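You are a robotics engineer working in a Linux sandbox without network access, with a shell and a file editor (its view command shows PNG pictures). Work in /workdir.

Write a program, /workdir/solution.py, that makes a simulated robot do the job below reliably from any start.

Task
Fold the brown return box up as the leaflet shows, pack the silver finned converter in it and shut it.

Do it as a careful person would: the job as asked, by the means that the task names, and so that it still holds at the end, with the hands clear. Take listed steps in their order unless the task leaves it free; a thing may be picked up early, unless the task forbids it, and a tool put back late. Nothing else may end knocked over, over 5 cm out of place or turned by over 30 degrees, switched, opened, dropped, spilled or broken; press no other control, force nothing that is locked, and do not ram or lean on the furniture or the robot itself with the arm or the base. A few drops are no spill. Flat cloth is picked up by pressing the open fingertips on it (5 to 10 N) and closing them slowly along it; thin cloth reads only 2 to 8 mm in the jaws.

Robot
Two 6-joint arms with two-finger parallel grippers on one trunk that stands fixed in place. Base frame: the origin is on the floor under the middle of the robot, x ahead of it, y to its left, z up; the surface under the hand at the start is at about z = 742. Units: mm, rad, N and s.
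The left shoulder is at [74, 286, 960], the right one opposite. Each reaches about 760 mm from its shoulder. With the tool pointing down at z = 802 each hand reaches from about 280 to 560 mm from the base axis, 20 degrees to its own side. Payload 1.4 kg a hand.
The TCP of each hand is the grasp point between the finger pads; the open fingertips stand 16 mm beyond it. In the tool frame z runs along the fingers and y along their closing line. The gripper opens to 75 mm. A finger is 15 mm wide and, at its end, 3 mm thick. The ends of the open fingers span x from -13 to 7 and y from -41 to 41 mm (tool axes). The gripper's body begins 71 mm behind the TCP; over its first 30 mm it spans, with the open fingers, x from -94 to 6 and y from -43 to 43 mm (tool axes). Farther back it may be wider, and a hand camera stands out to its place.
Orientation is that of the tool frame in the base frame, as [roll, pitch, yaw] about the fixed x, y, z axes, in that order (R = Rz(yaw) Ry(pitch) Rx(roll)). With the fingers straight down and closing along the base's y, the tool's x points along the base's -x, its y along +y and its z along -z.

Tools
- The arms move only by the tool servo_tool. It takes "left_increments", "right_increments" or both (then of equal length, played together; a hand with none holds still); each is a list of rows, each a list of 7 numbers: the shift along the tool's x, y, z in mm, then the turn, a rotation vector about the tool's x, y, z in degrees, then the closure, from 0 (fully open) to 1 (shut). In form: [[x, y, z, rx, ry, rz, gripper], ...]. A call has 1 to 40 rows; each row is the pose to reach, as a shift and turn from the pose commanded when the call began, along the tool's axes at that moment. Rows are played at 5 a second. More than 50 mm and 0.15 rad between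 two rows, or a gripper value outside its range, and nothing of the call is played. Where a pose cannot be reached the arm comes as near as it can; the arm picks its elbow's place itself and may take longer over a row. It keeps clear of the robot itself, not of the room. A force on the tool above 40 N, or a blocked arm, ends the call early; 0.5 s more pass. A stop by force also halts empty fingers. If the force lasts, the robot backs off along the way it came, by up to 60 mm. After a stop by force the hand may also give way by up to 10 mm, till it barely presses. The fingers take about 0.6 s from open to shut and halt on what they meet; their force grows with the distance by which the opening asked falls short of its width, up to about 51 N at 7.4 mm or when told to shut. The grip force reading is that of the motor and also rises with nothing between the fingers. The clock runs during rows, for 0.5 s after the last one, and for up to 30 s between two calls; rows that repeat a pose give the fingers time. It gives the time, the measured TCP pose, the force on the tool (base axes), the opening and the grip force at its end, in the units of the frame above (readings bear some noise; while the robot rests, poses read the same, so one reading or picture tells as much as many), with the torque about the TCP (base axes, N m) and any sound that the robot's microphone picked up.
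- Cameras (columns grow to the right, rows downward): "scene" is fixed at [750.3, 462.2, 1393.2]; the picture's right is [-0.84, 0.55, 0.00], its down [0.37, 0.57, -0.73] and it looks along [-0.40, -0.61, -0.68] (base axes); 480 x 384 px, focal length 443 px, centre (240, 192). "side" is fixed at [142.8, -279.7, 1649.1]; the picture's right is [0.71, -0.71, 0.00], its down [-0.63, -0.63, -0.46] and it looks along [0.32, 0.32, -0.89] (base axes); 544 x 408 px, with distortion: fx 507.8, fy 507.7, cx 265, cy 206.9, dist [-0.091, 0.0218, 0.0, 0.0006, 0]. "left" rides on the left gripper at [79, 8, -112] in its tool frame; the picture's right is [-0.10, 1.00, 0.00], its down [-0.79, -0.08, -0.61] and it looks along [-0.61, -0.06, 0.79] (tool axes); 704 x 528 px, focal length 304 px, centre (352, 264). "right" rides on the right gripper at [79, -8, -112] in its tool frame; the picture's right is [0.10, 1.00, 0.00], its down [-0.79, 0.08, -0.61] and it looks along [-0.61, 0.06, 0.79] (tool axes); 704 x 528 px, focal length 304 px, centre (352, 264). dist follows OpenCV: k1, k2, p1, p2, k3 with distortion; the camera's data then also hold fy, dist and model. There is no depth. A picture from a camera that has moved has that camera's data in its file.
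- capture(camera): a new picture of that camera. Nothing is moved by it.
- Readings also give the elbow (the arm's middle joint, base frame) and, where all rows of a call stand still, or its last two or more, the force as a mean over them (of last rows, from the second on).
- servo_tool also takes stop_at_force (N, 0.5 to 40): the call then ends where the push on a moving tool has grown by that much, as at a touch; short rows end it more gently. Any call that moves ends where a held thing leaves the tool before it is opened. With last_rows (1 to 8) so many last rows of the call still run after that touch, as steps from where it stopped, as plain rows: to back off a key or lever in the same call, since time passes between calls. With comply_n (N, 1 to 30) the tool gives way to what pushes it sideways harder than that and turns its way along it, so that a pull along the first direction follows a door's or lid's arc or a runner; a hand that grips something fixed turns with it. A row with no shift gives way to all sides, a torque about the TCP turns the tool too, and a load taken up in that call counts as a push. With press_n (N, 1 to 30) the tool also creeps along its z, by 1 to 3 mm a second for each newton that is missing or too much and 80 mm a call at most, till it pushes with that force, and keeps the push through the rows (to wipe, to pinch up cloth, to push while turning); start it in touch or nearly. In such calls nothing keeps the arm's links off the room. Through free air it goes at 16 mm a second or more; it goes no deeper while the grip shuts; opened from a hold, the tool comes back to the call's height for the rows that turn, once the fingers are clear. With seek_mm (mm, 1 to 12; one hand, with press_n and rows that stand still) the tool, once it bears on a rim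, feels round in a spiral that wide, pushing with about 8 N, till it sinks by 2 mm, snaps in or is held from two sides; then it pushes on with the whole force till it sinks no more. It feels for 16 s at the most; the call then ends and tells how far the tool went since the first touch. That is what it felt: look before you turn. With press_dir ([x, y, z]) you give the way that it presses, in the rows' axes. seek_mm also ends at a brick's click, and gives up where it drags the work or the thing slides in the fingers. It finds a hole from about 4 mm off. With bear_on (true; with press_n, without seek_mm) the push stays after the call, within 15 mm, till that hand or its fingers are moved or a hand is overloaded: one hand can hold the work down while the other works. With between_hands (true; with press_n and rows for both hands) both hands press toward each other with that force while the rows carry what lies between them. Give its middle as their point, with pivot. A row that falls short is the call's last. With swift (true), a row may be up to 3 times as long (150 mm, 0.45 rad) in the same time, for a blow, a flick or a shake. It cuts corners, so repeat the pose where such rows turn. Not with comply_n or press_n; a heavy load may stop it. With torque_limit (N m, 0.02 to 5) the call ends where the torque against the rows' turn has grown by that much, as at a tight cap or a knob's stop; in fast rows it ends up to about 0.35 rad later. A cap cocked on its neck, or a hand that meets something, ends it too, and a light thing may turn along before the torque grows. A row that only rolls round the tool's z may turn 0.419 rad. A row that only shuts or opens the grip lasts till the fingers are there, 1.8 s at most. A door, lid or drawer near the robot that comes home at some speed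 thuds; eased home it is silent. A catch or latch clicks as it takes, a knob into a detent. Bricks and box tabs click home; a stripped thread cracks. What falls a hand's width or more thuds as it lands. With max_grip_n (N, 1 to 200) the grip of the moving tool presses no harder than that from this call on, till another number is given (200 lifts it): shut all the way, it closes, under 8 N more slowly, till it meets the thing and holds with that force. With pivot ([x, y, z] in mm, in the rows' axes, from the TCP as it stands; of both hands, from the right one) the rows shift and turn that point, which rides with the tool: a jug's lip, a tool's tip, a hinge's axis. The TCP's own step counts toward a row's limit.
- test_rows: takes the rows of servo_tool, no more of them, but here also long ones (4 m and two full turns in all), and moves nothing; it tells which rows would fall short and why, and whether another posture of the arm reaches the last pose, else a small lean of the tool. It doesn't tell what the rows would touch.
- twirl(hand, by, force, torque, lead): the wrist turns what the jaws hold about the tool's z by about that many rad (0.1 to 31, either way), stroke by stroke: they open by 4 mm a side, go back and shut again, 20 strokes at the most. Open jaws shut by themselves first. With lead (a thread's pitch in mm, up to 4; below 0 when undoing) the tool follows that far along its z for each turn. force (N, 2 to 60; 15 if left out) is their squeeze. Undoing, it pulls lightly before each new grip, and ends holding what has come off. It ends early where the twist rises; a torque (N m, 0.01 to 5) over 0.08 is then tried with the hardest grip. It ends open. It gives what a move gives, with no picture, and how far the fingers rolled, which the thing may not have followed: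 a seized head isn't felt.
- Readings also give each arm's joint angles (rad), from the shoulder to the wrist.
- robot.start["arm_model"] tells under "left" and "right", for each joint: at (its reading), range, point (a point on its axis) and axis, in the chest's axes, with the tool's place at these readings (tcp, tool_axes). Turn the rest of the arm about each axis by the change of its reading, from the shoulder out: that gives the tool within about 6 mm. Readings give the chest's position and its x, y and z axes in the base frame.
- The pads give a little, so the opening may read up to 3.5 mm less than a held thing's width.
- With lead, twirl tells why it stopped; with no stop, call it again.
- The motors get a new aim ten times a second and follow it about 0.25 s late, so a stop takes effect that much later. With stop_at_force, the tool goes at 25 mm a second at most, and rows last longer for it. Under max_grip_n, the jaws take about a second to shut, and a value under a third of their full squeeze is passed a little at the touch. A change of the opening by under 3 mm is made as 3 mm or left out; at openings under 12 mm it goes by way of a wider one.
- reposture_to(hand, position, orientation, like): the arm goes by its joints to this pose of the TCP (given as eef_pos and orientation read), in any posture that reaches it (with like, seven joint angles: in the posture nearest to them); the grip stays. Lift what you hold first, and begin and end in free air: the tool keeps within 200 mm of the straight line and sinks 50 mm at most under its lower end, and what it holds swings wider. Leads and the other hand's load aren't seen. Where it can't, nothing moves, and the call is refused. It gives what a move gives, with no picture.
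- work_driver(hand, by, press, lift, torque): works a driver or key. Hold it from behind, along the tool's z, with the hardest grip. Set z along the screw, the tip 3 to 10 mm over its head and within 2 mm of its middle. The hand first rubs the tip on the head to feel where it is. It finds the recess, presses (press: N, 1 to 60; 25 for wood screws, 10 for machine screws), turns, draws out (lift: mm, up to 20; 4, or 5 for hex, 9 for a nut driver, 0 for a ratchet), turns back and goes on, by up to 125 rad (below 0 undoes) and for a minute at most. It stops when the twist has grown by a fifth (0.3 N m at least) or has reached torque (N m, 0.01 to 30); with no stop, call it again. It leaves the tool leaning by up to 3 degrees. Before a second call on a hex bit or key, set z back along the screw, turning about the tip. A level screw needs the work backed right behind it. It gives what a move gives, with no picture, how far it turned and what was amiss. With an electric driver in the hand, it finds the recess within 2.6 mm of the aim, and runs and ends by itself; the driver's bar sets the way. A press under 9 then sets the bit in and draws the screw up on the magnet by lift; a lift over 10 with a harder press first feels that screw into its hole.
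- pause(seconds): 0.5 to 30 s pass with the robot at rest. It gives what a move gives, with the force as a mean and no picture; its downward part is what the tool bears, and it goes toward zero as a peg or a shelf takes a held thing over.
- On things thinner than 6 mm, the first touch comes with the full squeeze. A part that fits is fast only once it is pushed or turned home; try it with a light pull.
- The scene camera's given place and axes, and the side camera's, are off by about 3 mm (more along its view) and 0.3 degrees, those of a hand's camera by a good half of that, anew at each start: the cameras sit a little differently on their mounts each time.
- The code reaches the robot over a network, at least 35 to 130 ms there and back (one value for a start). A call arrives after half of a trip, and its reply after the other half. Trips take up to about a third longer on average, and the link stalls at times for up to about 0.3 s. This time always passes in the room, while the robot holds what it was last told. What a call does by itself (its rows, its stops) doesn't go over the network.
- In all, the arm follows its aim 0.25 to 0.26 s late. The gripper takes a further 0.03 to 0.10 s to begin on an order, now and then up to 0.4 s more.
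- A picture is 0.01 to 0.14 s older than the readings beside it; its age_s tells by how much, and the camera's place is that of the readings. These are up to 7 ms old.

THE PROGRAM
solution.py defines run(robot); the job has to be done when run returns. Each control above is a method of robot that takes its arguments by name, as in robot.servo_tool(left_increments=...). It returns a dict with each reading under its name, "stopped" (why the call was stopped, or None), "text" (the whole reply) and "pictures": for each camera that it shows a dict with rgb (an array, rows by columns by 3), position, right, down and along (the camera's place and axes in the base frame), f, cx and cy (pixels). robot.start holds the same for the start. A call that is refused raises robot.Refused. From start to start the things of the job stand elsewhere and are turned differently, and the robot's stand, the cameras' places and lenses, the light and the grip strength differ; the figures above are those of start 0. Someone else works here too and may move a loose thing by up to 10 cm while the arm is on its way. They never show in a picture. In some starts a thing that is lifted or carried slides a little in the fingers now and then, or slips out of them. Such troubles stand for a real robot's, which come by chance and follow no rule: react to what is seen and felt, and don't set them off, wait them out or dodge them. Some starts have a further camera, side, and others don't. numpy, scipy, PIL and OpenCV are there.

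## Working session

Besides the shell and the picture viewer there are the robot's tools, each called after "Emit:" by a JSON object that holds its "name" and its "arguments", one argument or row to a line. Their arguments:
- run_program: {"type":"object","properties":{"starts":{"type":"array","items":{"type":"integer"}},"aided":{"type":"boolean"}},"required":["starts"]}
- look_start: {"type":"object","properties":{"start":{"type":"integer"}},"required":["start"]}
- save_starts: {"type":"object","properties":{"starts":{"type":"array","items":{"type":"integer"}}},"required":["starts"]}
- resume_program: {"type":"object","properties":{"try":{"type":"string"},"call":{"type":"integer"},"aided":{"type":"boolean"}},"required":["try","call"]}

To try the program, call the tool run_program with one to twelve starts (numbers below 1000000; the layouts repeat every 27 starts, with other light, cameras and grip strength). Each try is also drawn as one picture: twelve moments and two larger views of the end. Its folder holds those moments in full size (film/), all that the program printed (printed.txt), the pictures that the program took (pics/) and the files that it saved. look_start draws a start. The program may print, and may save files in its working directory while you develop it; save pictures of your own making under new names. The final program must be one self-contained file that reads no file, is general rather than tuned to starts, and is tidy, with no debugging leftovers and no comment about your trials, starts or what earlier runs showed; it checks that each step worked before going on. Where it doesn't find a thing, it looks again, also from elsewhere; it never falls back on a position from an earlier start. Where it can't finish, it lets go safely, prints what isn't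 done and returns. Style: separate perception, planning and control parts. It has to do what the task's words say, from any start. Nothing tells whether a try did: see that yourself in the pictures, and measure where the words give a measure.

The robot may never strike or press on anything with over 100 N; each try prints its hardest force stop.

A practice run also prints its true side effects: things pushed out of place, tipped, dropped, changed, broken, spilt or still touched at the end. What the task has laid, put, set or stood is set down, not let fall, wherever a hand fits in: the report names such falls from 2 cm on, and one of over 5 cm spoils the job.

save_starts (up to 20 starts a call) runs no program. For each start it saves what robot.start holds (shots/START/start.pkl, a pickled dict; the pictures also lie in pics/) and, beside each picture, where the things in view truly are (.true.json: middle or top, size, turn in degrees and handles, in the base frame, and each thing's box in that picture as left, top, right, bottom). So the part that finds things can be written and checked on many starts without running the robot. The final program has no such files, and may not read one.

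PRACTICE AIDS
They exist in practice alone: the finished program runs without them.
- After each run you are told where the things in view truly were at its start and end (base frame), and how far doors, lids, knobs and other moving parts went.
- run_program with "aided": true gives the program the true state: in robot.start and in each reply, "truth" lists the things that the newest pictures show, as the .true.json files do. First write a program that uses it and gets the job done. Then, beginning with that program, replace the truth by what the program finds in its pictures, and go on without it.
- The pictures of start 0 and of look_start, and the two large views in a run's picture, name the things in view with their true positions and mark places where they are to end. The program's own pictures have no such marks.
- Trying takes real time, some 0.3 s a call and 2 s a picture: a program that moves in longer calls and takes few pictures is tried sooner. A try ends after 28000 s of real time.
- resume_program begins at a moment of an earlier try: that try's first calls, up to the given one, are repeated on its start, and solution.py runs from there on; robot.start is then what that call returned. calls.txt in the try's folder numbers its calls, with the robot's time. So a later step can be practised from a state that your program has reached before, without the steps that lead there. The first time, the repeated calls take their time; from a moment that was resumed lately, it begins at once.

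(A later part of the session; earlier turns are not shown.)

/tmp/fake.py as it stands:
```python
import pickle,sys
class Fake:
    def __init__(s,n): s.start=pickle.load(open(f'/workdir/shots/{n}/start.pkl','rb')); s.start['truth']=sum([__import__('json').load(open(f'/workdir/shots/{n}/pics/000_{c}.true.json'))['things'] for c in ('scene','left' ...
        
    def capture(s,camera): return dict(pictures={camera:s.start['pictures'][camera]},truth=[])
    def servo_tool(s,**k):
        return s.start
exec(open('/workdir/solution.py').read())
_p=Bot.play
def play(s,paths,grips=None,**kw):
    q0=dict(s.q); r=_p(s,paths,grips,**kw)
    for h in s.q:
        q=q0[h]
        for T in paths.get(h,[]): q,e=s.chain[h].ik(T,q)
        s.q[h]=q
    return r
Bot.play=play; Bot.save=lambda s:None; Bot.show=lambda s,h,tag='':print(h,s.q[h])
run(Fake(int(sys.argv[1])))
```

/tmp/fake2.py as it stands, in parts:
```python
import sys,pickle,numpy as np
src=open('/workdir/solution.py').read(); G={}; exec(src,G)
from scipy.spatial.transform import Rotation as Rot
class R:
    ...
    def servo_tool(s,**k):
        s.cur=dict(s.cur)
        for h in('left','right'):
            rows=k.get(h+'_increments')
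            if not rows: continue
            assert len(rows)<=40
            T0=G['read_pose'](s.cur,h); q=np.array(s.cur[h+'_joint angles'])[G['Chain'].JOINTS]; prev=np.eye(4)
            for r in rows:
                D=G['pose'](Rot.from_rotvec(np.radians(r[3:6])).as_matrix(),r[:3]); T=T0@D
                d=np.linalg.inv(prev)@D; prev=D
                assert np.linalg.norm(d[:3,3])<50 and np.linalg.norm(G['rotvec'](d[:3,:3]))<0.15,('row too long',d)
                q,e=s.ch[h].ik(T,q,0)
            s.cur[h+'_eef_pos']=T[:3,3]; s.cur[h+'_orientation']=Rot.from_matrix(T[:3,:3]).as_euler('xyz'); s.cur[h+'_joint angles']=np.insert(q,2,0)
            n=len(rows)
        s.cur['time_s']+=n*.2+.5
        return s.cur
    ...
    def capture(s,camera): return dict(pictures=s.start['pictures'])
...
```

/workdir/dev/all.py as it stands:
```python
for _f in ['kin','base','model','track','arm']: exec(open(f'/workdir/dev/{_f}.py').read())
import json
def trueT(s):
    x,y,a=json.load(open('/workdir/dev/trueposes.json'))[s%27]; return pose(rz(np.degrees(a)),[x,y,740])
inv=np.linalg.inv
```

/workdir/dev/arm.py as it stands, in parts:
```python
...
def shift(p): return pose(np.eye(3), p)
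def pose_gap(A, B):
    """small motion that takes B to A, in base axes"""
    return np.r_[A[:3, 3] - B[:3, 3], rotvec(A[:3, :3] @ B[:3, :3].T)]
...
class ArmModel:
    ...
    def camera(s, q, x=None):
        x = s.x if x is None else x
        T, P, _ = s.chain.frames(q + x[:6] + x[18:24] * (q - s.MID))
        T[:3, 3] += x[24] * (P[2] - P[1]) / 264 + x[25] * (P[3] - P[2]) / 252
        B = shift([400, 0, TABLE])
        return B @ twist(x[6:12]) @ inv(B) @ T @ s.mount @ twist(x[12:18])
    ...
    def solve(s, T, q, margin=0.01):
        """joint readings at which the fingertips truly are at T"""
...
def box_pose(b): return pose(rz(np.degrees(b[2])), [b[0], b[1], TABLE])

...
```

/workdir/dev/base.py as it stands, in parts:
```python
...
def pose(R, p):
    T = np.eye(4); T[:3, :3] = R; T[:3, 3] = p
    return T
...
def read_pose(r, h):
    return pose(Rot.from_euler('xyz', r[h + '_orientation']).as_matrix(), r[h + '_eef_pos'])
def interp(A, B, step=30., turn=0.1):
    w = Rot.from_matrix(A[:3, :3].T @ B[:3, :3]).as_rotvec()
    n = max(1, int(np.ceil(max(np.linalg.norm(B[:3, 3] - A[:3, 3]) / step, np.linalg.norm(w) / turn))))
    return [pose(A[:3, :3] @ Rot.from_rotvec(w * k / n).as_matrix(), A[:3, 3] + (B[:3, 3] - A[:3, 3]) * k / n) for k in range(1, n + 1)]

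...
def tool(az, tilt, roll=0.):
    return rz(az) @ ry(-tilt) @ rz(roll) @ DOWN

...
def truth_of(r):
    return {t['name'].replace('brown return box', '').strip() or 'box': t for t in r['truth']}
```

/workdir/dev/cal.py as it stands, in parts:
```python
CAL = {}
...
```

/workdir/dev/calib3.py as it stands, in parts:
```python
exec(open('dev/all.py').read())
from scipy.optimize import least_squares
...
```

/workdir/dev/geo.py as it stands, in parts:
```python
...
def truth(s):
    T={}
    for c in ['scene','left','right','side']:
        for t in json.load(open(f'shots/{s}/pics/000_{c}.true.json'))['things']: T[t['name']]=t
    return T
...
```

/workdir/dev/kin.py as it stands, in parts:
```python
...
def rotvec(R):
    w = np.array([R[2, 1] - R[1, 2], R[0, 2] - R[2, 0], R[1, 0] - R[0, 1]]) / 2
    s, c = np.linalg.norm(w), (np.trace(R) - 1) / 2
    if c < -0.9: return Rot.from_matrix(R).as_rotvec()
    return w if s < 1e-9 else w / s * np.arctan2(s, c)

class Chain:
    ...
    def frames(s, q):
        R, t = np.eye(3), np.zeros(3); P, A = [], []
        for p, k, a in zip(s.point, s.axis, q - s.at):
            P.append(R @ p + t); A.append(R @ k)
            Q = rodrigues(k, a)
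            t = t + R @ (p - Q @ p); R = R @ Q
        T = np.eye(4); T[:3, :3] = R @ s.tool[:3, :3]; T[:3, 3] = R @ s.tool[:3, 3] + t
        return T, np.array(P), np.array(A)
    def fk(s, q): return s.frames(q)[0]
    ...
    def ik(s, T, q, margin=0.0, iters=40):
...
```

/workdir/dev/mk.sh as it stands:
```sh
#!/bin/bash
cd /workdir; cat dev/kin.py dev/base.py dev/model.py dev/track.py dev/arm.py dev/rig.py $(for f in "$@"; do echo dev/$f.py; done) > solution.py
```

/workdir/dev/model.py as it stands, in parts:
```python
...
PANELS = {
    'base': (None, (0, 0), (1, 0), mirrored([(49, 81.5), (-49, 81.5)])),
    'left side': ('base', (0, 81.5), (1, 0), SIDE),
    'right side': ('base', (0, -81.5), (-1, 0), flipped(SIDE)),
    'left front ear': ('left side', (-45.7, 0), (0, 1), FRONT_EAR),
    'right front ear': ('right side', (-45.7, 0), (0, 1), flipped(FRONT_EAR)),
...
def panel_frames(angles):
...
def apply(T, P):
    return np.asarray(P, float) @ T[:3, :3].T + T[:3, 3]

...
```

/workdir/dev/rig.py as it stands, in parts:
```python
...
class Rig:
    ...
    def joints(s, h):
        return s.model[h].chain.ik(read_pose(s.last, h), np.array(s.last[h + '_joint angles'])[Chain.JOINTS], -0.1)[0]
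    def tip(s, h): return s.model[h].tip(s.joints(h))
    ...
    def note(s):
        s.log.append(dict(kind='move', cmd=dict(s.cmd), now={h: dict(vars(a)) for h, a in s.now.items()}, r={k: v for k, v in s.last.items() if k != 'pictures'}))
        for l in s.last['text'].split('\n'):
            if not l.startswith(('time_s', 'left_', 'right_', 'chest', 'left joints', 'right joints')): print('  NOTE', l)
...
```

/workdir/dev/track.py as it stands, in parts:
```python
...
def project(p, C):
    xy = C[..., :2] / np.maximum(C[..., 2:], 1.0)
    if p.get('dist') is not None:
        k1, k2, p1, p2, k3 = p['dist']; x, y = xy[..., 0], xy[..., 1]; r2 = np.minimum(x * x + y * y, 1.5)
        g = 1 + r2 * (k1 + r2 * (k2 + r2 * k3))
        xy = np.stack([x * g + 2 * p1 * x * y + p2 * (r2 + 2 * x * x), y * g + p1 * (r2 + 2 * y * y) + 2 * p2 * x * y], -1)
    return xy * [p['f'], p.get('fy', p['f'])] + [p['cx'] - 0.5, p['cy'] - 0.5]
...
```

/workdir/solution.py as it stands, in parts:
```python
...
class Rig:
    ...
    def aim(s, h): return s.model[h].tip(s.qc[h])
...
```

View /workdir/v/a.png

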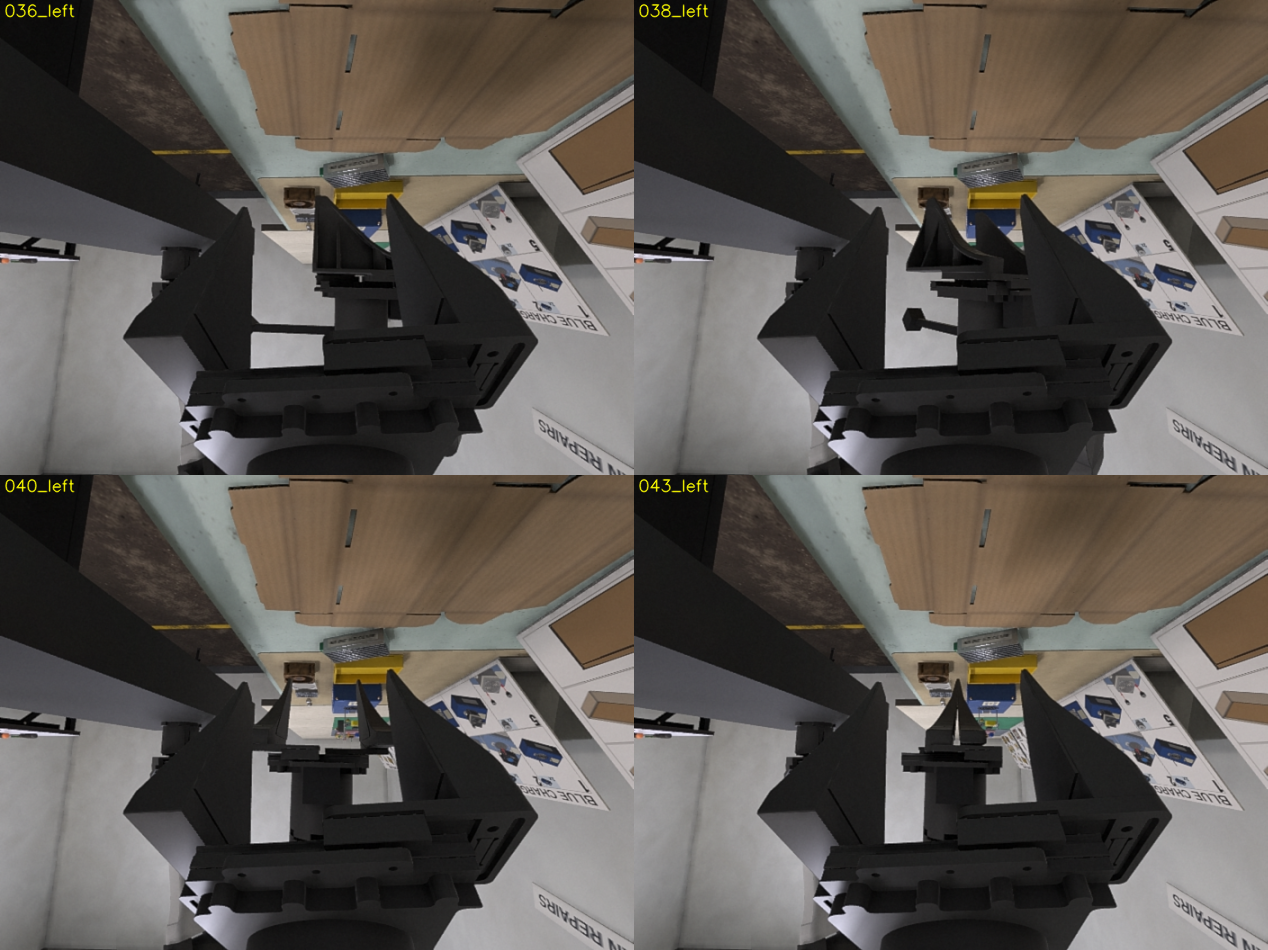

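```bash
cd /workdir; cat > /tmp/prof.py <<'E'
exec(open('dev/all.py').read()); exec(open('dev/cal.py').read())
L=pickle.load(open('runs/004_start0/log.pkl','rb')); st=L['start']
M={h:ArmModel(st,h) for h in ('left','right')}
for h in M: M[h].x,M[h].tip_in_camera=map(np.array,CAL[0][h])
pics=[e for e in L['log'] if e['kind']=='pic'][-4:]
ims=[]
for e,kind in zip([pics[0],pics[2],pics[3]],'xyy'):
    p=e['r']['pictures']['left']; r=e['last']
    q={h:M[h].chain.ik(read_pose(r,h),np.array(r[h+'_joint angles'])[Chain.JOINTS],-.1)[0] for h in M}
    T=inv(M['left'].camera(q['left']))@M['right'].tip(q['right'])
    A,Z=np.meshgrid(np.arange(-120,120,.5),np.arange(-220,20,.5))
    c=inv(T)[:3,3]
    P=np.stack([A,np.full_like(A,np.sign(c[1])*39),Z],-1) if kind=='x' else np.stack([np.zeros_like(A),A,Z],-1)
    print(c)
    xy=project(p,apply(T,P)).astype('f4')
    im=cv2.remap(p['rgb'][...,::-1],xy[...,0],xy[...,1],cv2.INTER_CUBIC); im=(255*(im/255.)**.55).astype('u1')
    for a in range(-120,120,20): cv2.line(im,(int((a+120)*2),0),(int((a+120)*2),480),(0,255,255) if a else (0,0,255),1); cv2.putText(im,str(a),(int((a+120)*2)+2,475),0,.35,(0,0,255))
    for z in range(-220,20,20): cv2.line(im,(0,int((z+220)*2)),(480,int((z+220)*2)),(0,255,255) if z else (0,0,255),1); cv2.putText(im,str(z),(2,int((z+220)*2)-2),0,.35,(0,0,255))
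    ims.append(im)
cv2.imwrite('v/a.png',np.hstack(ims))
E
python3 /tmp/prof.py
```

```text
[ -5.96 306.34 -85.46]
[-302.03   -1.65  -89.39]
[-302.28   -2.45  -90.28]
```

View /workdir/v/a.png

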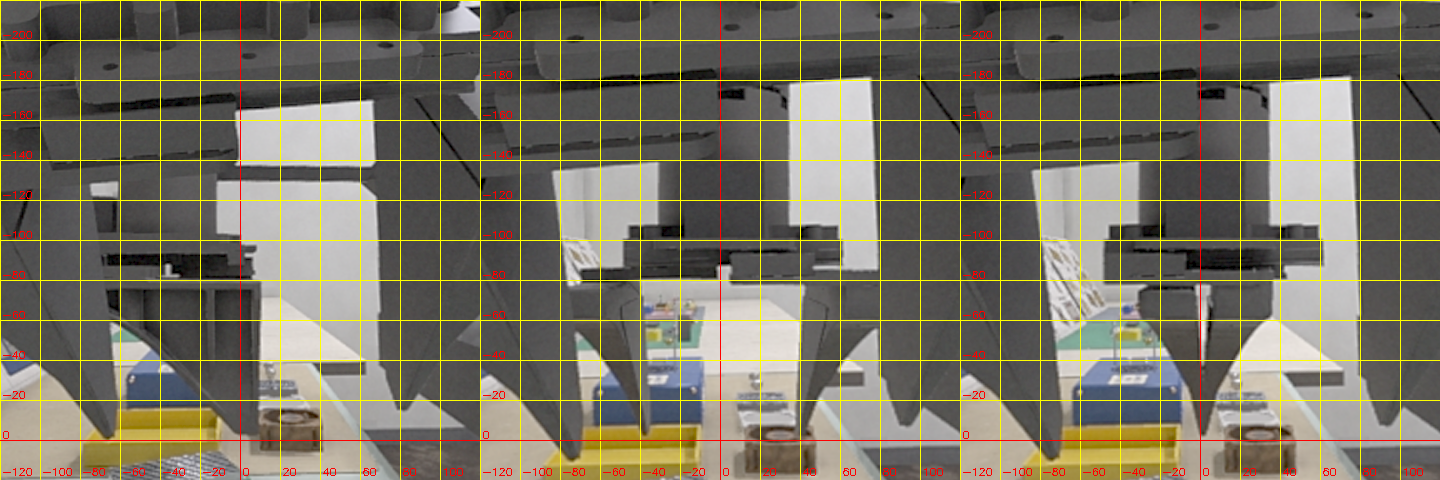

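```bash
cd /workdir
cat > dev/rig.py <<'E'
HANDS = ('left', 'right')
HAND = {1: 'left', -1: 'right'}
STIFF = np.array([80, 80, 80, 10, 10, 10.]); DRAG = np.array([.5, .8, .6, .1, .07, .06]); FLEX = 0.06
class Aim:
    """The fingertips' pose T and opening, and the force F (base axes) that the tool point `at` is to put on the work."""
    def __init__(s, T, opening=None, F=(0, 0, 0), at=(0, 0, 0)):
        s.T, s.opening, s.F, s.at = T, opening, np.array(F, float), np.array(at, float)
    def point(s): return apply(s.T, s.at)
def spot(B, p, R, opening=None, F=(0, 0, 0), finger=0, x=0.):
    at = np.array([x, finger * (opening or 0) / 2, 0.])
    return Aim(B @ pose(R, np.array(p, float) - R @ at), opening, B[:3, :3] @ F, at)
def between(A, B, step, turn):
    P = interp(A.T, B.T, step, turn); n = len(P)
    return [Aim(T, A.opening + (B.opening - A.opening) * (k + 1) / n, A.F + (B.F - A.F) * (k + 1) / n, B.at) for k, T in enumerate(P)]
CHECK = None
class Rig:
    def __init__(s, robot, start=None):
        s.robot = robot; s.last = robot.start; s.start = start = start or robot.start
        s.model = {h: ArmModel(start, h) for h in HANDS}
        s.log = []; s.calls = 0; s.truth = {}
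        s.qc = {h: s.joints(h) for h in HANDS}; s.qd = dict(s.qc)
        s.cmd = {h: read_pose(robot.start, h) for h in HANDS}
        s.now = {h: Aim(s.tip(h), 75.0) for h in HANDS}
    def joints(s, h):
        return s.model[h].chain.ik(read_pose(s.last, h), np.array(s.last[h + '_joint angles'])[Chain.JOINTS], -0.1)[0]
    def tip(s, h):
        q = s.joints(h)
        return s.model[h].tip(q - FLEX * (s.qc[h] - q))
    def point(s, h): return apply(s.tip(h), s.now[h].at)
    def push(s, h):
        q = s.joints(h); _, P, A = s.model[h].chain.frames(q)
        J = np.cross(A, s.point(h) - P) / 1000
        return np.linalg.lstsq(J / DRAG[:, None], STIFF * (s.qc[h] - q) / DRAG, rcond=None)[0]
    def plan(s, h, path):
        q = s.qd[h]; out = []; m = s.model[h]
        for k, a in enumerate(path):
            q, e = m.solve(a.T, q)
            if e > 0.5: raise RuntimeError('unreachable %s row %d of %d err %.1f q %s p %s' % (h, k, len(path), e, q, a.T[:3, 3]))
            _, P, A = m.chain.frames(q)
            tau = np.cross(A, a.point() - P) @ a.F / 1000
            out.append((q, np.clip(q + (1 + FLEX) * tau / STIFF, m.chain.lo + 0.005, m.chain.hi - 0.005), a))
        return out
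    def play(s, paths, **kw):
        n = max(len(p) for p in paths.values()); Q = {}
        for h, path in paths.items():
            Q[h] = s.plan(h, path); Q[h] += Q[h][-1:] * (n - len(path))
        if CHECK: CHECK(s, Q)
        fine = {h: [] for h in Q}; prev = {h: s.qc[h] for h in Q}
        for k in range(n):
            gaps = [pose_gap(s.model[h].chain.fk(Q[h][k][1]), s.model[h].chain.fk(prev[h])) for h in Q]
            m = int(max(max(np.linalg.norm(d[:3]) / 42, np.linalg.norm(d[3:]) / 0.13) for d in gaps)) + 1
            for h in Q:
                qd, q, a = Q[h][k]
                fine[h] += [(qd, prev[h] + (q - prev[h]) * (j + 1) / m, a) for j in range(m)]; prev[h] = q
        Q = fine; n = len(Q[h])
        for i in range(0, n, 40):
            args = {}
            for h in paths:
                rows = []
                for qd, q, a in Q[h][i:i + 40]:
                    T = s.model[h].chain.fk(q); D = inv(s.cmd[h]) @ T
                    rows.append([*map(float, D[:3, 3]), *map(float, np.degrees(rotvec(D[:3, :3]))), float(np.clip(1 - a.opening / 75, 0, 1))])
                args[h + '_increments'] = rows; s.cmd[h], s.qc[h], s.qd[h], s.now[h] = T, q, qd, a
            s.last = s.robot.servo_tool(**args, **kw); s.note()
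            if s.last['stopped']:
                print('STOPPED', s.last['stopped'])
                for h in paths: s.cmd[h] = read_pose(s.last, h); s.qd[h] = s.qc[h] = s.joints(h); s.now[h] = Aim(s.tip(h), s.now[h].opening)
                break
        return s.last
    def state(s): return dict(cmd=dict(s.cmd), qc=dict(s.qc), qd=dict(s.qd), now={h: dict(vars(a)) for h, a in s.now.items()})
    def note(s):
        s.calls += 1
        s.log.append(dict(kind='move', r={k: v for k, v in s.last.items() if k != 'pictures'}, **s.state()))
        if 'truth' in s.last: s.truth.update(truth_of(s.last))
        for l in s.last['text'].split('\n'):
            if not l.startswith(('time_s', 'left_', 'right_', 'chest', 'left joints', 'right joints')): print('  NOTE', l)
    def go(s, step=30., turn=0.12, hold=0, options={}, **targets):
        paths = {}
        for h, Ts in targets.items():
            A = s.now[h]; A = Aim(s.model[h].tip(s.qd[h]), A.opening, A.F, A.at); paths[h] = []
            for T in (Ts if isinstance(Ts, list) else [Ts]):
                T = Aim(T.T, A.opening if T.opening is None else T.opening, T.F, T.at)
                paths[h] += between(A, T, step, turn); A = T
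            paths[h] += [A] * hold
        return s.play(paths, **options)
    def move(s, h, aims, step=30., hold=0, **kw): return s.go(step=step, hold=hold, **{h: aims}, **kw)
    def insist(s, h, aim, axes=None, tries=3, within=1.2):
        """Bring the tool point to the aim against whatever resists, along the given axes."""
        extra = np.zeros(3); P = np.eye(3) if axes is None else np.array(axes).T @ np.array(axes)
        for _ in range(tries):
            e = P @ (aim.point() - s.point(h))
            if np.linalg.norm(e) < within: return True
            extra += e
            s.move(h, Aim(shift(extra) @ aim.T, aim.opening, aim.F, aim.at), 3, 1)
        return np.linalg.norm(P @ (aim.point() - s.point(h))) < 2 * within
    def pause(s, t): s.last = s.robot.pause(seconds=t); s.note()
    def snap(s, cam):
        r = s.robot.capture(camera=cam); s.seen = r; s.calls += 1
        if 'truth' in r: s.truth.update(truth_of(r))
        s.log.append(dict(kind='pic', cam=cam, r=r, truth=dict(s.truth), last={k: v for k, v in s.last.items() if k != 'pictures'}, **s.state()))
        return r['pictures'][cam]
    def save(s): pickle.dump(dict(start=s.start, log=s.log, model={h: (m.x, m.tip_in_camera) for h, m in s.model.items()}), open('log.pkl', 'wb'))
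    def show(s, h, tag, B):
        t = s.truth
        ang = {''.join(w[0] for w in k.split()): v['now'] for k, v in t.items() if 'now' in v}
        old = getattr(s, 'shown', {}); new = {k: v for k, v in ang.items() if abs(v - old.get(k, 0)) > 0.9}; s.shown = {**old, **new}
        bx = t.get('box'); where = '%d %d %d %d' % (*bx['centre'][:2], bx['yaw'] + 90, bx['tilt']) if bx else ''
        same = where == getattr(s, 'where', None); s.where = where
        f = lambda v: ' '.join('%.1f' % x for x in v)
        print('%s %s %s F %s |%s| %s' % (tag, h[0], f(apply(inv(B), s.point(h))), f(B[:3, :3].T @ s.push(h)), ' '.join('%s=%.0f' % kv for kv in new.items()), '' if same else where))
E
cat > dev/clear.py <<'E'
# offline clearance model
from scipy.spatial import cKDTree
def _box(x, y, d, step=6):
    g = [np.linspace(a, b, max(2, int(abs(b - a) / step) + 1)) for a, b in (x, y, d)]
    P = np.stack(np.meshgrid(*g, indexing='ij'), -1).reshape(-1, 3)
    on = sum((P[:, i] == g[i][0]) | (P[:, i] == g[i][-1]) for i in range(3)) > 0
    return P[on] * [1, 1, -1]
_F = []
for d in np.r_[0:30:3, 30:82:6]:
    x0 = np.interp(d, [0, 20, 40, 58, 66], [-6, -20, -40, -65, -94]); t = np.interp(d, [0, 20, 40, 60], [3, 6, 13, 27])
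    for x in np.linspace(x0, 7, int((7 - x0) / 5) + 2):
        _F += [(x, 0, -d), (x, t, -d)]
_F = np.array(_F)
_BODY = np.vstack([_box((-90, 6), (-48, 48), (82, 107), 8), _box((66, 92), (-13, 13), (115, 141), 8), _box((-14, 66), (-4, 4), (129, 137), 8)] +
                  [[(-44 + 31 * np.cos(a), 31 * np.sin(a), -d) for a in np.arange(0, 6.28, .4)] for d in range(107, 200, 10)])
def hand_points(opening):
    f = _F + [0, opening / 2, 0]
    return np.vstack([f, f * [1, -1, 1], _BODY])
def arm_points(m, q):
    _, P, _ = m.chain.frames(q + m.x[:6]); P = P + m.x[6:9]
    seg = lambda a, b: [a + (b - a) * t for t in np.linspace(0, 1, 8)]
    return np.array(seg(P[2], P[3]) + seg(P[3], P[4]) + seg(P[4], P[5]))
def panel_gap(P, B, angles, skip=()):
    best = (1e9, '')
    for name, F in panel_frames(angles).items():
        if name in skip: continue
        L = apply(inv(B @ F), P); poly = np.array(PANELS[name][3]); lo, hi = np.r_[poly.min(0), 0], np.r_[poly.max(0), 3]
        d = np.linalg.norm(np.maximum(np.maximum(lo - L, L - hi), 0), axis=1).min()
        best = min(best, (d, name))
    return best
def clearance(rig, Q):
    n = len(next(iter(Q.values()))); worst = dict(hands=1e9, shelf=1e9, table=1e9, joint=1e9)
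    for k in range(n):
        H, A = {}, {}
        for h in HANDS:
            q, a = (Q[h][k][0], Q[h][k][2]) if h in Q else (rig.qd[h], rig.now[h])
            L = hand_points(a.opening); H[h] = apply(rig.model[h].tip(q), L); A[h] = arm_points(rig.model[h], q)
            worst['table'] = min(worst['table'], H[h][L[:, 2] < -30, 2].min() - 740)
            S = H[h]; worst['shelf'] = min(worst['shelf'], np.hypot(np.maximum(S[:, 0] - 165, 0), np.maximum(S[:, 2] - 855, 0)).min())
            if h in Q:
                c = rig.model[h].chain; worst['joint'] = min(worst['joint'], np.degrees(np.minimum(Q[h][k][1] - c.lo, c.hi - Q[h][k][1]).min()))
        tl, tr = cKDTree(H['left']), cKDTree(H['right'])
        d = min(tl.query(H['right'])[0].min(), tl.query(A['right'])[0].min() - 35, tr.query(A['left'])[0].min() - 35, cKDTree(A['left']).query(A['right'])[0].min() - 70)
        worst['hands'] = min(worst['hands'], d)
    bad = {k: round(v) for k, v in worst.items() if v < dict(hands=15, shelf=15, table=8, joint=3)[k]}
    if bad: print('   !! call', rig.calls + 1, bad)
E
python3 - <<'E'
s=open('/tmp/fake2.py').read()
s=s.replace("G={}; exec(src,G)","G={}; exec(src,G); exec(open('/workdir/dev/clear.py').read(),G); G['CHECK']=G['clearance']; G['FROM']=None; G['FAKE']=True")
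s=s.replace("s.cur['time_s']+=","s.cur['time_s']+=")
s=s.replace("            n=len(rows)","            n=len(rows); s.cur[h+'_opening']=75*(1-rows[-1][6])")
s+="\n"
open('/workdir/dev/fake.py','w').write(s)
E
cat > dev/main.py <<'E'
FAKE = False
def run(robot):
    stages = list(STAGES)
    if FROM:
        S = pickle.load(open('/workdir/runs/%s/state_%s.pkl' % FROM, 'rb'))
        g = Rig(robot, S['start']); g.calls = S['calls']; g.truth = S['truth']
        for h in HANDS: g.model[h].x, g.model[h].tip_in_camera = S['model'][h]
        g.cmd, g.qc, g.qd = S['cmd'], S['qc'], S['qd']; g.now = {h: Aim(**a) for h, a in S['now'].items()}
        g.B = S['B']; stages = stages[[f.__name__ for f in stages].index(FROM[1]) + 1:]
    else:
        g = Rig(robot); c = CAL[START]; g.B = box_pose(c['box'])
        for h in HANDS: g.model[h].x, g.model[h].tip_in_camera = map(np.array, c[h])
    try:
        for f in stages:
            f(g); print('==', f.__name__, 'call', g.calls, 't=%.0f' % g.last['time_s'])
            pickle.dump(dict(start=g.start, calls=g.calls, truth=g.truth, B=g.B, model={h: (m.x, m.tip_in_camera) for h, m in g.model.items()}, **g.state()), open('state_%s.pkl' % f.__name__, 'wb'))
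    finally:
        g.save()
E
cat > dev/e5.py <<'E'
START, FROM = 1, None
def cs(a): return np.cos(np.radians(a)), np.sin(np.radians(a))
def park(g, s, z=130):
    return spot(g.B, (0, s * 150, z), tool(-s * 70, 20, 0))
def rise(g, h, dz, opening=None):
    a = g.now[h]
    return Aim(shift([0, 0, dz]) @ a.T, opening)
def hold(g, s, u, v, force, az=70, tilt=32, opening=45):
    h = HAND[s]; R = tool(-s * az, tilt, 0); at = lambda z, f=0: spot(g.B, (u, v, z), R, opening, (0, 0, -f), x=7)
    g.move(h, [at(70), at(14)], hold=1)
    g.move(h, [at(3), at(3, force / 2), at(3, force)], 5, 1); g.show(h, 'hold', g.B)
def unhold(g, s):
    h = HAND[s]; a = g.now[h]
    g.move(h, [Aim(a.T, None, a.F / 2, a.at), Aim(a.T, None, a.F * 0, a.at), rise(g, h, 70), park(g, s)])
def side(g, s):
    h = HAND[s]; B = g.B
    def at(v, z, fv=0, fz=0, tilt=4): return spot(B, (0, s * v, z), tool(-s * 90, tilt, s * 90), 30, (0, s * fv, fz), s)
    g.move(h, [at(130, 70), at(129, 14)], hold=1)
    g.move(h, at(127, 1, 0, -3), 5, 1)
    g.move(h, [at(120, 0, -2, -3), at(119, 0, -6, -3), at(118, 0, -10, -4), at(117, 0, -14, -4)], 3, 1); g.show(h, 'push', B)
    def arc(a, N=14):
        c, n = cs(a); ft = min(0.25 * a, 4.5)
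        return at(81.5 + 36 * c, 38 * n, -N * c - ft * n, -N * n + ft * c + 1.5)
    g.move(h, [arc(a) for a in range(0, 46, 3)], 5, 1); g.show(h, 'lift', B)
    g.move(h, [arc(45, 7), at(116, 24), at(127, 20)], 5, 1); g.show(h, 'off', B)
    def sweep(a, f=3.5):
        c, n = cs(a); r = 28
        if a < 80: return at(81.5 + 38 * c + 1.5 * n, 38 * n - 9, -f, 0, 10)
        return at(81.5 + r * c + 1.5 * n, 1.5 + r * n - 1.5 * c, -f * n, f * c, 10)
    g.move(h, [at(124, 8, tilt=10), sweep(30, 0)] + [sweep(a) for a in (40, 50, 60, 70, 80, 90)], 5, 1); g.show(h, 'a90', B)
    for a in ((90, 100, 108) if s > 0 else (106,)):
        g.move(h, sweep(a), 5, 1); g.insist(h, sweep(a), [B[:3, 1]]); g.show(h, 'a%d' % a, B)
        if s < 0: g.pause(10); g.show(h, 'held', B)
        g.move(h, at(96, 27, tilt=10), 6, 2); g.show(h, 'off', B)
    g.snap(h)
    g.move(h, [rise(g, h, 50), park(g, s)]); g.show(h, 'away', B)
def ear(g, s, e):
    h = HAND[s]; B = g.B; R = tool(-s * 90, 40, 0)
    def at(a, r=34, z=22, f=1.2):
        c, n = cs(a); clear = 1.5 + 4 + 2 * n
        return spot(B, (e * (45.7 + r * c + clear * n), s * (81.5 - r * n + clear * c), z), R, 0, (-e * f * n, -s * f * c, 0))
    g.move(h, [at(-25, z=70, f=0), at(-25, f=0)], hold=1)
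    g.move(h, [at(a) for a in range(-10, 101, 10)], 6, 1); g.show(h, 'ear', B)
    g.move(h, [at(65, f=0), at(60, z=70, f=0)], 8); g.show(h, 'off', B)
def left_side(g):
    g.go(left=park(g, 1), right=park(g, -1)); g.snap('scene'); g.snap('side')
    hold(g, -1, 0, -40, 22); side(g, 1); unhold(g, -1)
def right_side(g):
    hold(g, 1, 0, 35, 22); side(g, -1)
def ears(g):
    ear(g, -1, -1); ear(g, -1, 1); g.move('right', park(g, -1)); unhold(g, 1)
    hold(g, -1, 10, -35, 18); ear(g, 1, 1); ear(g, 1, -1); g.move('left', park(g, 1)); g.snap('left')
STAGES = [left_side, right_side, ears]
E
dev/mk.sh cal e5 main; python3 dev/fake.py 1 2>&1 | grep -E '!!|==|Error'
```

```text
   !! call 18 {'hands': 14}
== left_side call 23 t=43
   !! call 32 {'hands': 11}
   !! call 33 {'hands': 13}
== right_side call 37 t=71
   !! call 39 {'hands': 3}
   !! call 40 {'hands': 4}
   !! call 52 {'hands': 2}
   !! call 53 {'hands': 7}
== ears call 55 t=115
```

```bash
cd /workdir; sed -i 's/az=70, tilt=32/az=82, tilt=36/; s/hold(g, 1, 0, 35, 22)/hold(g, 1, 0, 42, 22)/; s/hold(g, -1, 10, -35, 18)/hold(g, -1, 5, -42, 18)/; s/tool(-s \* 90, 40, 0)/tool(-s * 90, 43, 0)/' dev/e5.py; dev/mk.sh cal e5 main; python3 dev/fake.py 1 2>&1 | grep -E '!!|==|Error'
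```

```text
== left_side call 23 t=43
== right_side call 37 t=71
== ears call 55 t=115
```

Emit:
{"name": "run_program", "arguments": {
  "starts": [1],
  "aided": true
}}

```text
start 1: the program ran to its end; ended at 131 s after 57 calls; force stops 1, the hardest at 40 N; side effects: pk box is still touched; pk box back is still touched; pk box right side is still touched; picture: runs/014_start1/film.png
truly, at the start (base frame, mm): brown return box middle [386.0, 92.0, 741.0], turned -77.0 degrees; silver finned converter middle [328.0, -132.0, 752.0], turned 17.0 degrees; brown return box inside top [387.0, 93.0, 743.0], turned -77.0 degrees; brown return box left side middle [364.0, 191.0, 741.0], turned to 0.0 degrees (shut 90.0, open 0.0); brown return box left front ear middle [296.0, 175.0, 741.0], turned to -0.0 degrees (shut 90.0, open 0.0); brown return box right front ear middle [340.0, -21.0, 741.0], turned to -0.0 degrees (shut 90.0, open 0.0); brown return box left back ear middle [430.0, 205.0, 741.0], turned to 0.0 degrees (shut 90.0, open 0.0); brown return box front wall middle [319.0, 77.0, 741.0], turned to -0.0 degrees (shut 90.0, open 0.0); brown return box wall top middle [297.0, 73.0, 741.0], turned to -0.0 degrees (shut 90.0, open 0.0); brown return box back wall middle [452.0, 107.0, 741.0], turned to 0.0 degrees (shut 90.0, open 0.0); brown return box inner wall middle [276.0, 68.0, 741.0], turned to 0.0 degrees (shut 90.0, open 0.0); brown return box right side middle [408.0, -6.0, 741.0], turned to 0.0 degrees (shut 90.0, open 0.0); brown return box left lid wing middle [497.0, 209.0, 741.0], turned to 0.0 degrees (shut 90.0, open 0.0); brown return box lid middle [514.0, 121.0, 741.0], turned to 0.0 degrees (shut 90.0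, open 0.0); burnt fan middle [279.0, -280.0, 754.0], turned -96.0 degrees; tray middle [410.0, -260.0, 754.0], turned -90.0 degrees
truly, at the end (base frame, mm): brown return box middle [354.0, 137.0, 741.0], turned -101.0 degrees; silver finned converter middle [328.0, -132.0, 752.0], turned 17.0 degrees; brown return box inside top [355.0, 137.0, 743.0], turned -101.0 degrees; brown return box right back ear middle [403.0, 33.0, 756.0], turned to 0.1 degrees (shut 90.0, open 0.0); brown return box right side middle [336.0, 46.0, 757.0], turned to 52.0 degrees (shut 90.0, open 0.0); brown return box right lid wing middle [468.0, 24.0, 741.0], turned to 0.1 degrees (shut 90.0, open 0.0); brown return box back wall middle [421.0, 124.0, 741.0], turned to 0.1 degrees (shut 90.0, open 0.0); brown return box lid middle [483.0, 113.0, 742.0], turned to 0.0 degrees (shut 90.0, open 0.0); brown return box right front ear middle [269.0, 60.0, 757.0], turned to 3.6 degrees (shut 90.0, open 0.0); brown return box lid flap middle [540.0, 102.0, 742.0], turned to -0.0 degrees (shut 90.0, open 0.0); brown return box front wall middle [287.0, 150.0, 742.0], turned to 0.1 degrees (shut 90.0, open 0.0); brown return box wall top middle [265.0, 154.0, 742.0], turned to 1.2 degrees (shut 90.0, open 0.0); brown return box left side middle [372.0, 236.0, 745.0], turned to 10.9 degrees (shut 90.0, open 0.0); brown return box left back ear middle [439.0, 223.0, 745.0], turned to 1.2 degrees (shut 90.0, open 0.0); brown return box left lid wing middle [502.0, 201.0, 742.0], turned to -0.0 degrees (shut 90.0, open 0.0); brown return box left front ear middle [304.0, 248.0, 746.0], turned to 1.3 degrees (shut 90.0, open 0.0)
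truly, parts that move: brown return box left side turns from 90 (shut) to 0 (open) degrees: 0 at the start, 0 to 33 on the way, 10.9 at the end; brown return box left front ear turns from 90 (shut) to 0 (open) degrees: -0 at the start, -0 to 1.5 on the way, 1.3 at the end; brown return box right front ear turns from 90 (shut) to 0 (open) degrees: -0 at the start, -0 to 15.4 on the way, 3.6 at the end; brown return box left back ear turns from 90 (shut) to 0 (open) degrees: 0 at the start, 0 to 1.8 on the way, 1.2 at the end; brown return box front wall turns from 90 (shut) to 0 (open) degrees: -0 at the start, -9.7 to 0.2 on the way, 0.1 at the end; brown return box wall top turns from 90 (shut) to 0 (open) degrees: -0 at the start, -0 to 3.2 on the way, 1.2 at the end; brown return box back wall turns from 90 (shut) to 0 (open) degrees: 0 at the start, 0 to 2.9 on the way, 0.1 at the end; brown return box inner wall turns from 90 (shut) to 0 (open) degrees: 0 at the start, 0 to 3.9 on the way, 1.2 at the end
0
off l 0.3 126.1 19.2 F 0.1 0.2 -0.1 |ls=11| 
a90 l 6.4 63.4 35.1 F -0.0 -0.0 -0.5 || 
a90 l 5.1 82.4 32.0 F 0.1 0.2 0.9 || 
off l 0.3 94.7 27.4 F -0.0 0.3 0.3 || 
a100 l 4.8 78.6 30.5 F 0.0 0.1 1.5 || 
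off l 0.9 92.6 28.9 F -0.0 0.4 -0.6 || 
a108 l 5.4 74.3 28.4 F -0.1 0.0 1.5 || 
off l 0.7 93.6 26.3 F 0.1 0.5 0.2 || 
away l 1.1 147.9 130.4 F -0.1 -0.1 -0.2 || 
== left_side call 25 t=47
hold l -3.8 46.3 0.4 F -0.2 -0.3 -21.3 || 389 88 12 0
push r -1.1 -120.3 1.7 F 0.2 14.1 -4.1 || 389 89 12 0
lift r 2.6 -36.0 31.2 F 0.1 3.6 -2.4 |rs=49| 389 90 13 0
off r -2.6 -124.3 18.5 F 0.3 -0.6 0.7 |rs=35| 
a90 r 1.7 -81.6 26.7 F -0.3 2.9 1.4 |rs=96| 
a106 r 1.7 -75.8 26.7 F -0.3 3.4 0.3 |rs=109| 
held r 1.4 -74.9 26.1 F -0.3 3.3 0.4 |rs=111| 
off r -1.1 -97.3 24.7 F -0.0 0.3 0.7 |rs=70| 
away r 0.3 -148.1 129.6 F 0.2 0.3 -0.7 |rs=65| 
== right_side call 39 t=86
  NOTE stops so far: 1, the hardest at 40 N
  NOTE stopped in row 8 (right hand): the force on the tool passed its limit at 40 N (the readings are from after the stop); the commanded pose is now the measured one
STOPPED stopped in row 8 (right hand): the force on the tool passed its limit at 40 N (the readings are from after the stop); the commanded pose is now the measured one
  NOTE stops so far: 1, the hardest at 40 N
ear r -68.9 -57.6 32.7 F 5.4 6.1 -9.7 |rs=126 rfe=15 lbe=2 rbe=-3 fw=-10 bw=3 wt=3 iw=4| 390 90 12 3
  NOTE stops so far: 1, the hardest at 40 N
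off r -72.3 -55.6 64.4 F -0.2 -1.5 2.3 |rs=71 rfe=4 rbe=-1 fw=0 bw=0 wt=1 iw=1| 398 115 4 0
  NOTE stops so far: 1, the hardest at 40 N
  NOTE stops so far: 1, the hardest at 40 N
ear r 36.0 -48.1 13.6 F -0.0 -0.5 0.5 |lfe=1 rbe=0| 355 143 -10 0
  NOTE stops so far: 1, the hardest at 40 N
off r 65.7 -54.9 63.5 F -0.2 -0.8 1.6 || 
  NOTE stops so far: 1, the hardest at 40 N
  NOTE stops so far: 1, the hardest at 40 N
  NOTE stops so far: 1, the hardest at 40 N
  NOTE stops so far: 1, the hardest at 40 N
hold r 3.8 -40.4 3.9 F 0.3 0.2 -18.5 |rs=52| 354 137 -11 0
  NOTE stops so far: 1, the hardest at 40 N
  NOTE stops so far: 1, the hardest at 40 N
ear l 80.0 8.4 92.1 F 1.0 -2.3 -16.8 || 
  NOTE stops so far: 1, the hardest at 40 N
off l 100.9 26.8 144.0 F 1.2 -2.2 -16.6 || 
  NOTE stops so far: 1, the hardest at 40 N
  NOTE stops so far: 1, the hardest at 40 N
ear l 6.5 5.0 87.8 F 1.9 -5.3 -19.0 || 
  NOTE stops so far: 1, the hardest at 40 N
off l -33.6 26.5 119.3 F 0.5 -4.7 -18.8 || 
  NOTE stops so far: 1, the hardest at 40 N
== ears call 57 t=131
```

```bash
cd /workdir; cat runs/014_start1/printed.txt | head -30
```

```text
hold r -3.0 -42.1 4.0 F 0.3 0.8 -22.9 || 386 92 13 0
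push l 1.1 115.5 -0.1 F 0.0 -13.2 -2.4 || 386 91 12 0
lift l 2.7 105.2 20.5 F -0.2 -12.3 -1.3 |ls=33| 388 87 12 0
off l 0.3 126.1 19.2 F 0.1 0.2 -0.1 |ls=11| 
a90 l 6.4 63.4 35.1 F -0.0 -0.0 -0.5 || 
a90 l 5.1 82.4 32.0 F 0.1 0.2 0.9 || 
off l 0.3 94.7 27.4 F -0.0 0.3 0.3 || 
a100 l 4.8 78.6 30.5 F 0.0 0.1 1.5 || 
off l 0.9 92.6 28.9 F -0.0 0.4 -0.6 || 
a108 l 5.4 74.3 28.4 F -0.1 0.0 1.5 || 
off l 0.7 93.6 26.3 F 0.1 0.5 0.2 || 
away l 1.1 147.9 130.4 F -0.1 -0.1 -0.2 || 
== left_side call 25 t=47
hold l -3.8 46.3 0.4 F -0.2 -0.3 -21.3 || 389 88 12 0
push r -1.1 -120.3 1.7 F 0.2 14.1 -4.1 || 389 89 12 0
lift r 2.6 -36.0 31.2 F 0.1 3.6 -2.4 |rs=49| 389 90 13 0
off r -2.6 -124.3 18.5 F 0.3 -0.6 0.7 |rs=35| 
a90 r 1.7 -81.6 26.7 F -0.3 2.9 1.4 |rs=96| 
a106 r 1.7 -75.8 26.7 F -0.3 3.4 0.3 |rs=109| 
held r 1.4 -74.9 26.1 F -0.3 3.3 0.4 |rs=111| 
off r -1.1 -97.3 24.7 F -0.0 0.3 0.7 |rs=70| 
away r 0.3 -148.1 129.6 F 0.2 0.3 -0.7 |rs=65| 
== right_side call 39 t=86
  NOTE stops so far: 1, the hardest at 40 N
  NOTE stopped in row 8 (right hand): the force on the tool passed its limit at 40 N (the readings are from after the stop); the commanded pose is now the measured one
STOPPED stopped in row 8 (right hand): the force on the tool passed its limit at 40 N (the readings are from after the stop); the commanded pose is now the measured one
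  NOTE stops so far: 1, the hardest at 40 N
ear r -68.9 -57.6 32.7 F 5.4 6.1 -9.7 |rs=126 rfe=15 lbe=2 rbe=-3 fw=-10 bw=3 wt=3 iw=4| 390 90 12 3
  NOTE stops so far: 1, the hardest at 40 N
off r -72.3 -55.6 64.4 F -0.2 -1.5 2.3 |rs=71 rfe=4 rbe=-1 fw=0 bw=0 wt=1 iw=1| 398 115 4 0
```

```bash
cd /workdir
sed -i "s/'left joints', 'right joints'))/'left joints', 'right joints', 'stops so far', 'stopped in'))/" dev/rig.py
python3 - <<'E'
s=open('/workdir/dev/e5.py').read()
a=s.index("    g.move(h, [arc(a) for"); b=s.index("def ear(")
s=s[:a]+'''    g.move(h, [arc(a, 12) for a in range(0, 37, 3)], 5, 1); g.show(h, 'lift', B)
    g.move(h, [arc(36, 6), at(118, 20), at(130, 16), at(128, 3, tilt=30), at(124, 1, 0, -2, 30)], 6, 1); g.show(h, 'off', B)
    def sweep(a, f=3):
        c, n = cs(a); r = 30; t = 30
        if a < 60: return at(81.5 + 38 * c + 1.5 * n - 8 * cs(t)[1], max(38 * n - 8 * cs(t)[0], 1), -f * n, f * c, t)
        return at(81.5 + r * c + 1.5 * n, 1.5 + r * n - 1.5 * c, -f * n, f * c, t)
    a0 = 10
    for a in (60, 90, 120, 135, 150, 165):
        g.move(h, [sweep(k) for k in range(a0, a, 10)] + [sweep(a)], 6, 1); g.show(h, 'a%d' % a, B)
        a0 = int(0.68 * (a - 15)) - 15
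        for k in (a - 15, a - 30):
            if a in (120, 150): g.move(h, sweep(k, 2), 6, 1); g.show(h, ' back%d' % k, B)
        g.move(h, [sweep(k, 0) for k in range(a - 30, a0, -10)] + [sweep(a0, 0)], 6); g.show(h, ' off', B)
        g.pause(3); g.show(h, ' wait', B)
    g.pause(10); g.show(h, ' wait', B)
    g.pause(30); g.show(h, ' wait', B)
    g.snap(h)
'''+s[b:]
s=s.replace("side(g, 1); unhold(g, -1)","side(g, 1)").replace("STAGES = [left_side, right_side, ears]","STAGES = [left_side]")
open('/workdir/dev/e5.py','w').write(s)
E
dev/mk.sh cal e5 main; python3 dev/fake.py 1 2>&1 | grep -E '!!|==|Error'
```

```text
== left_side call 35 t=53
```

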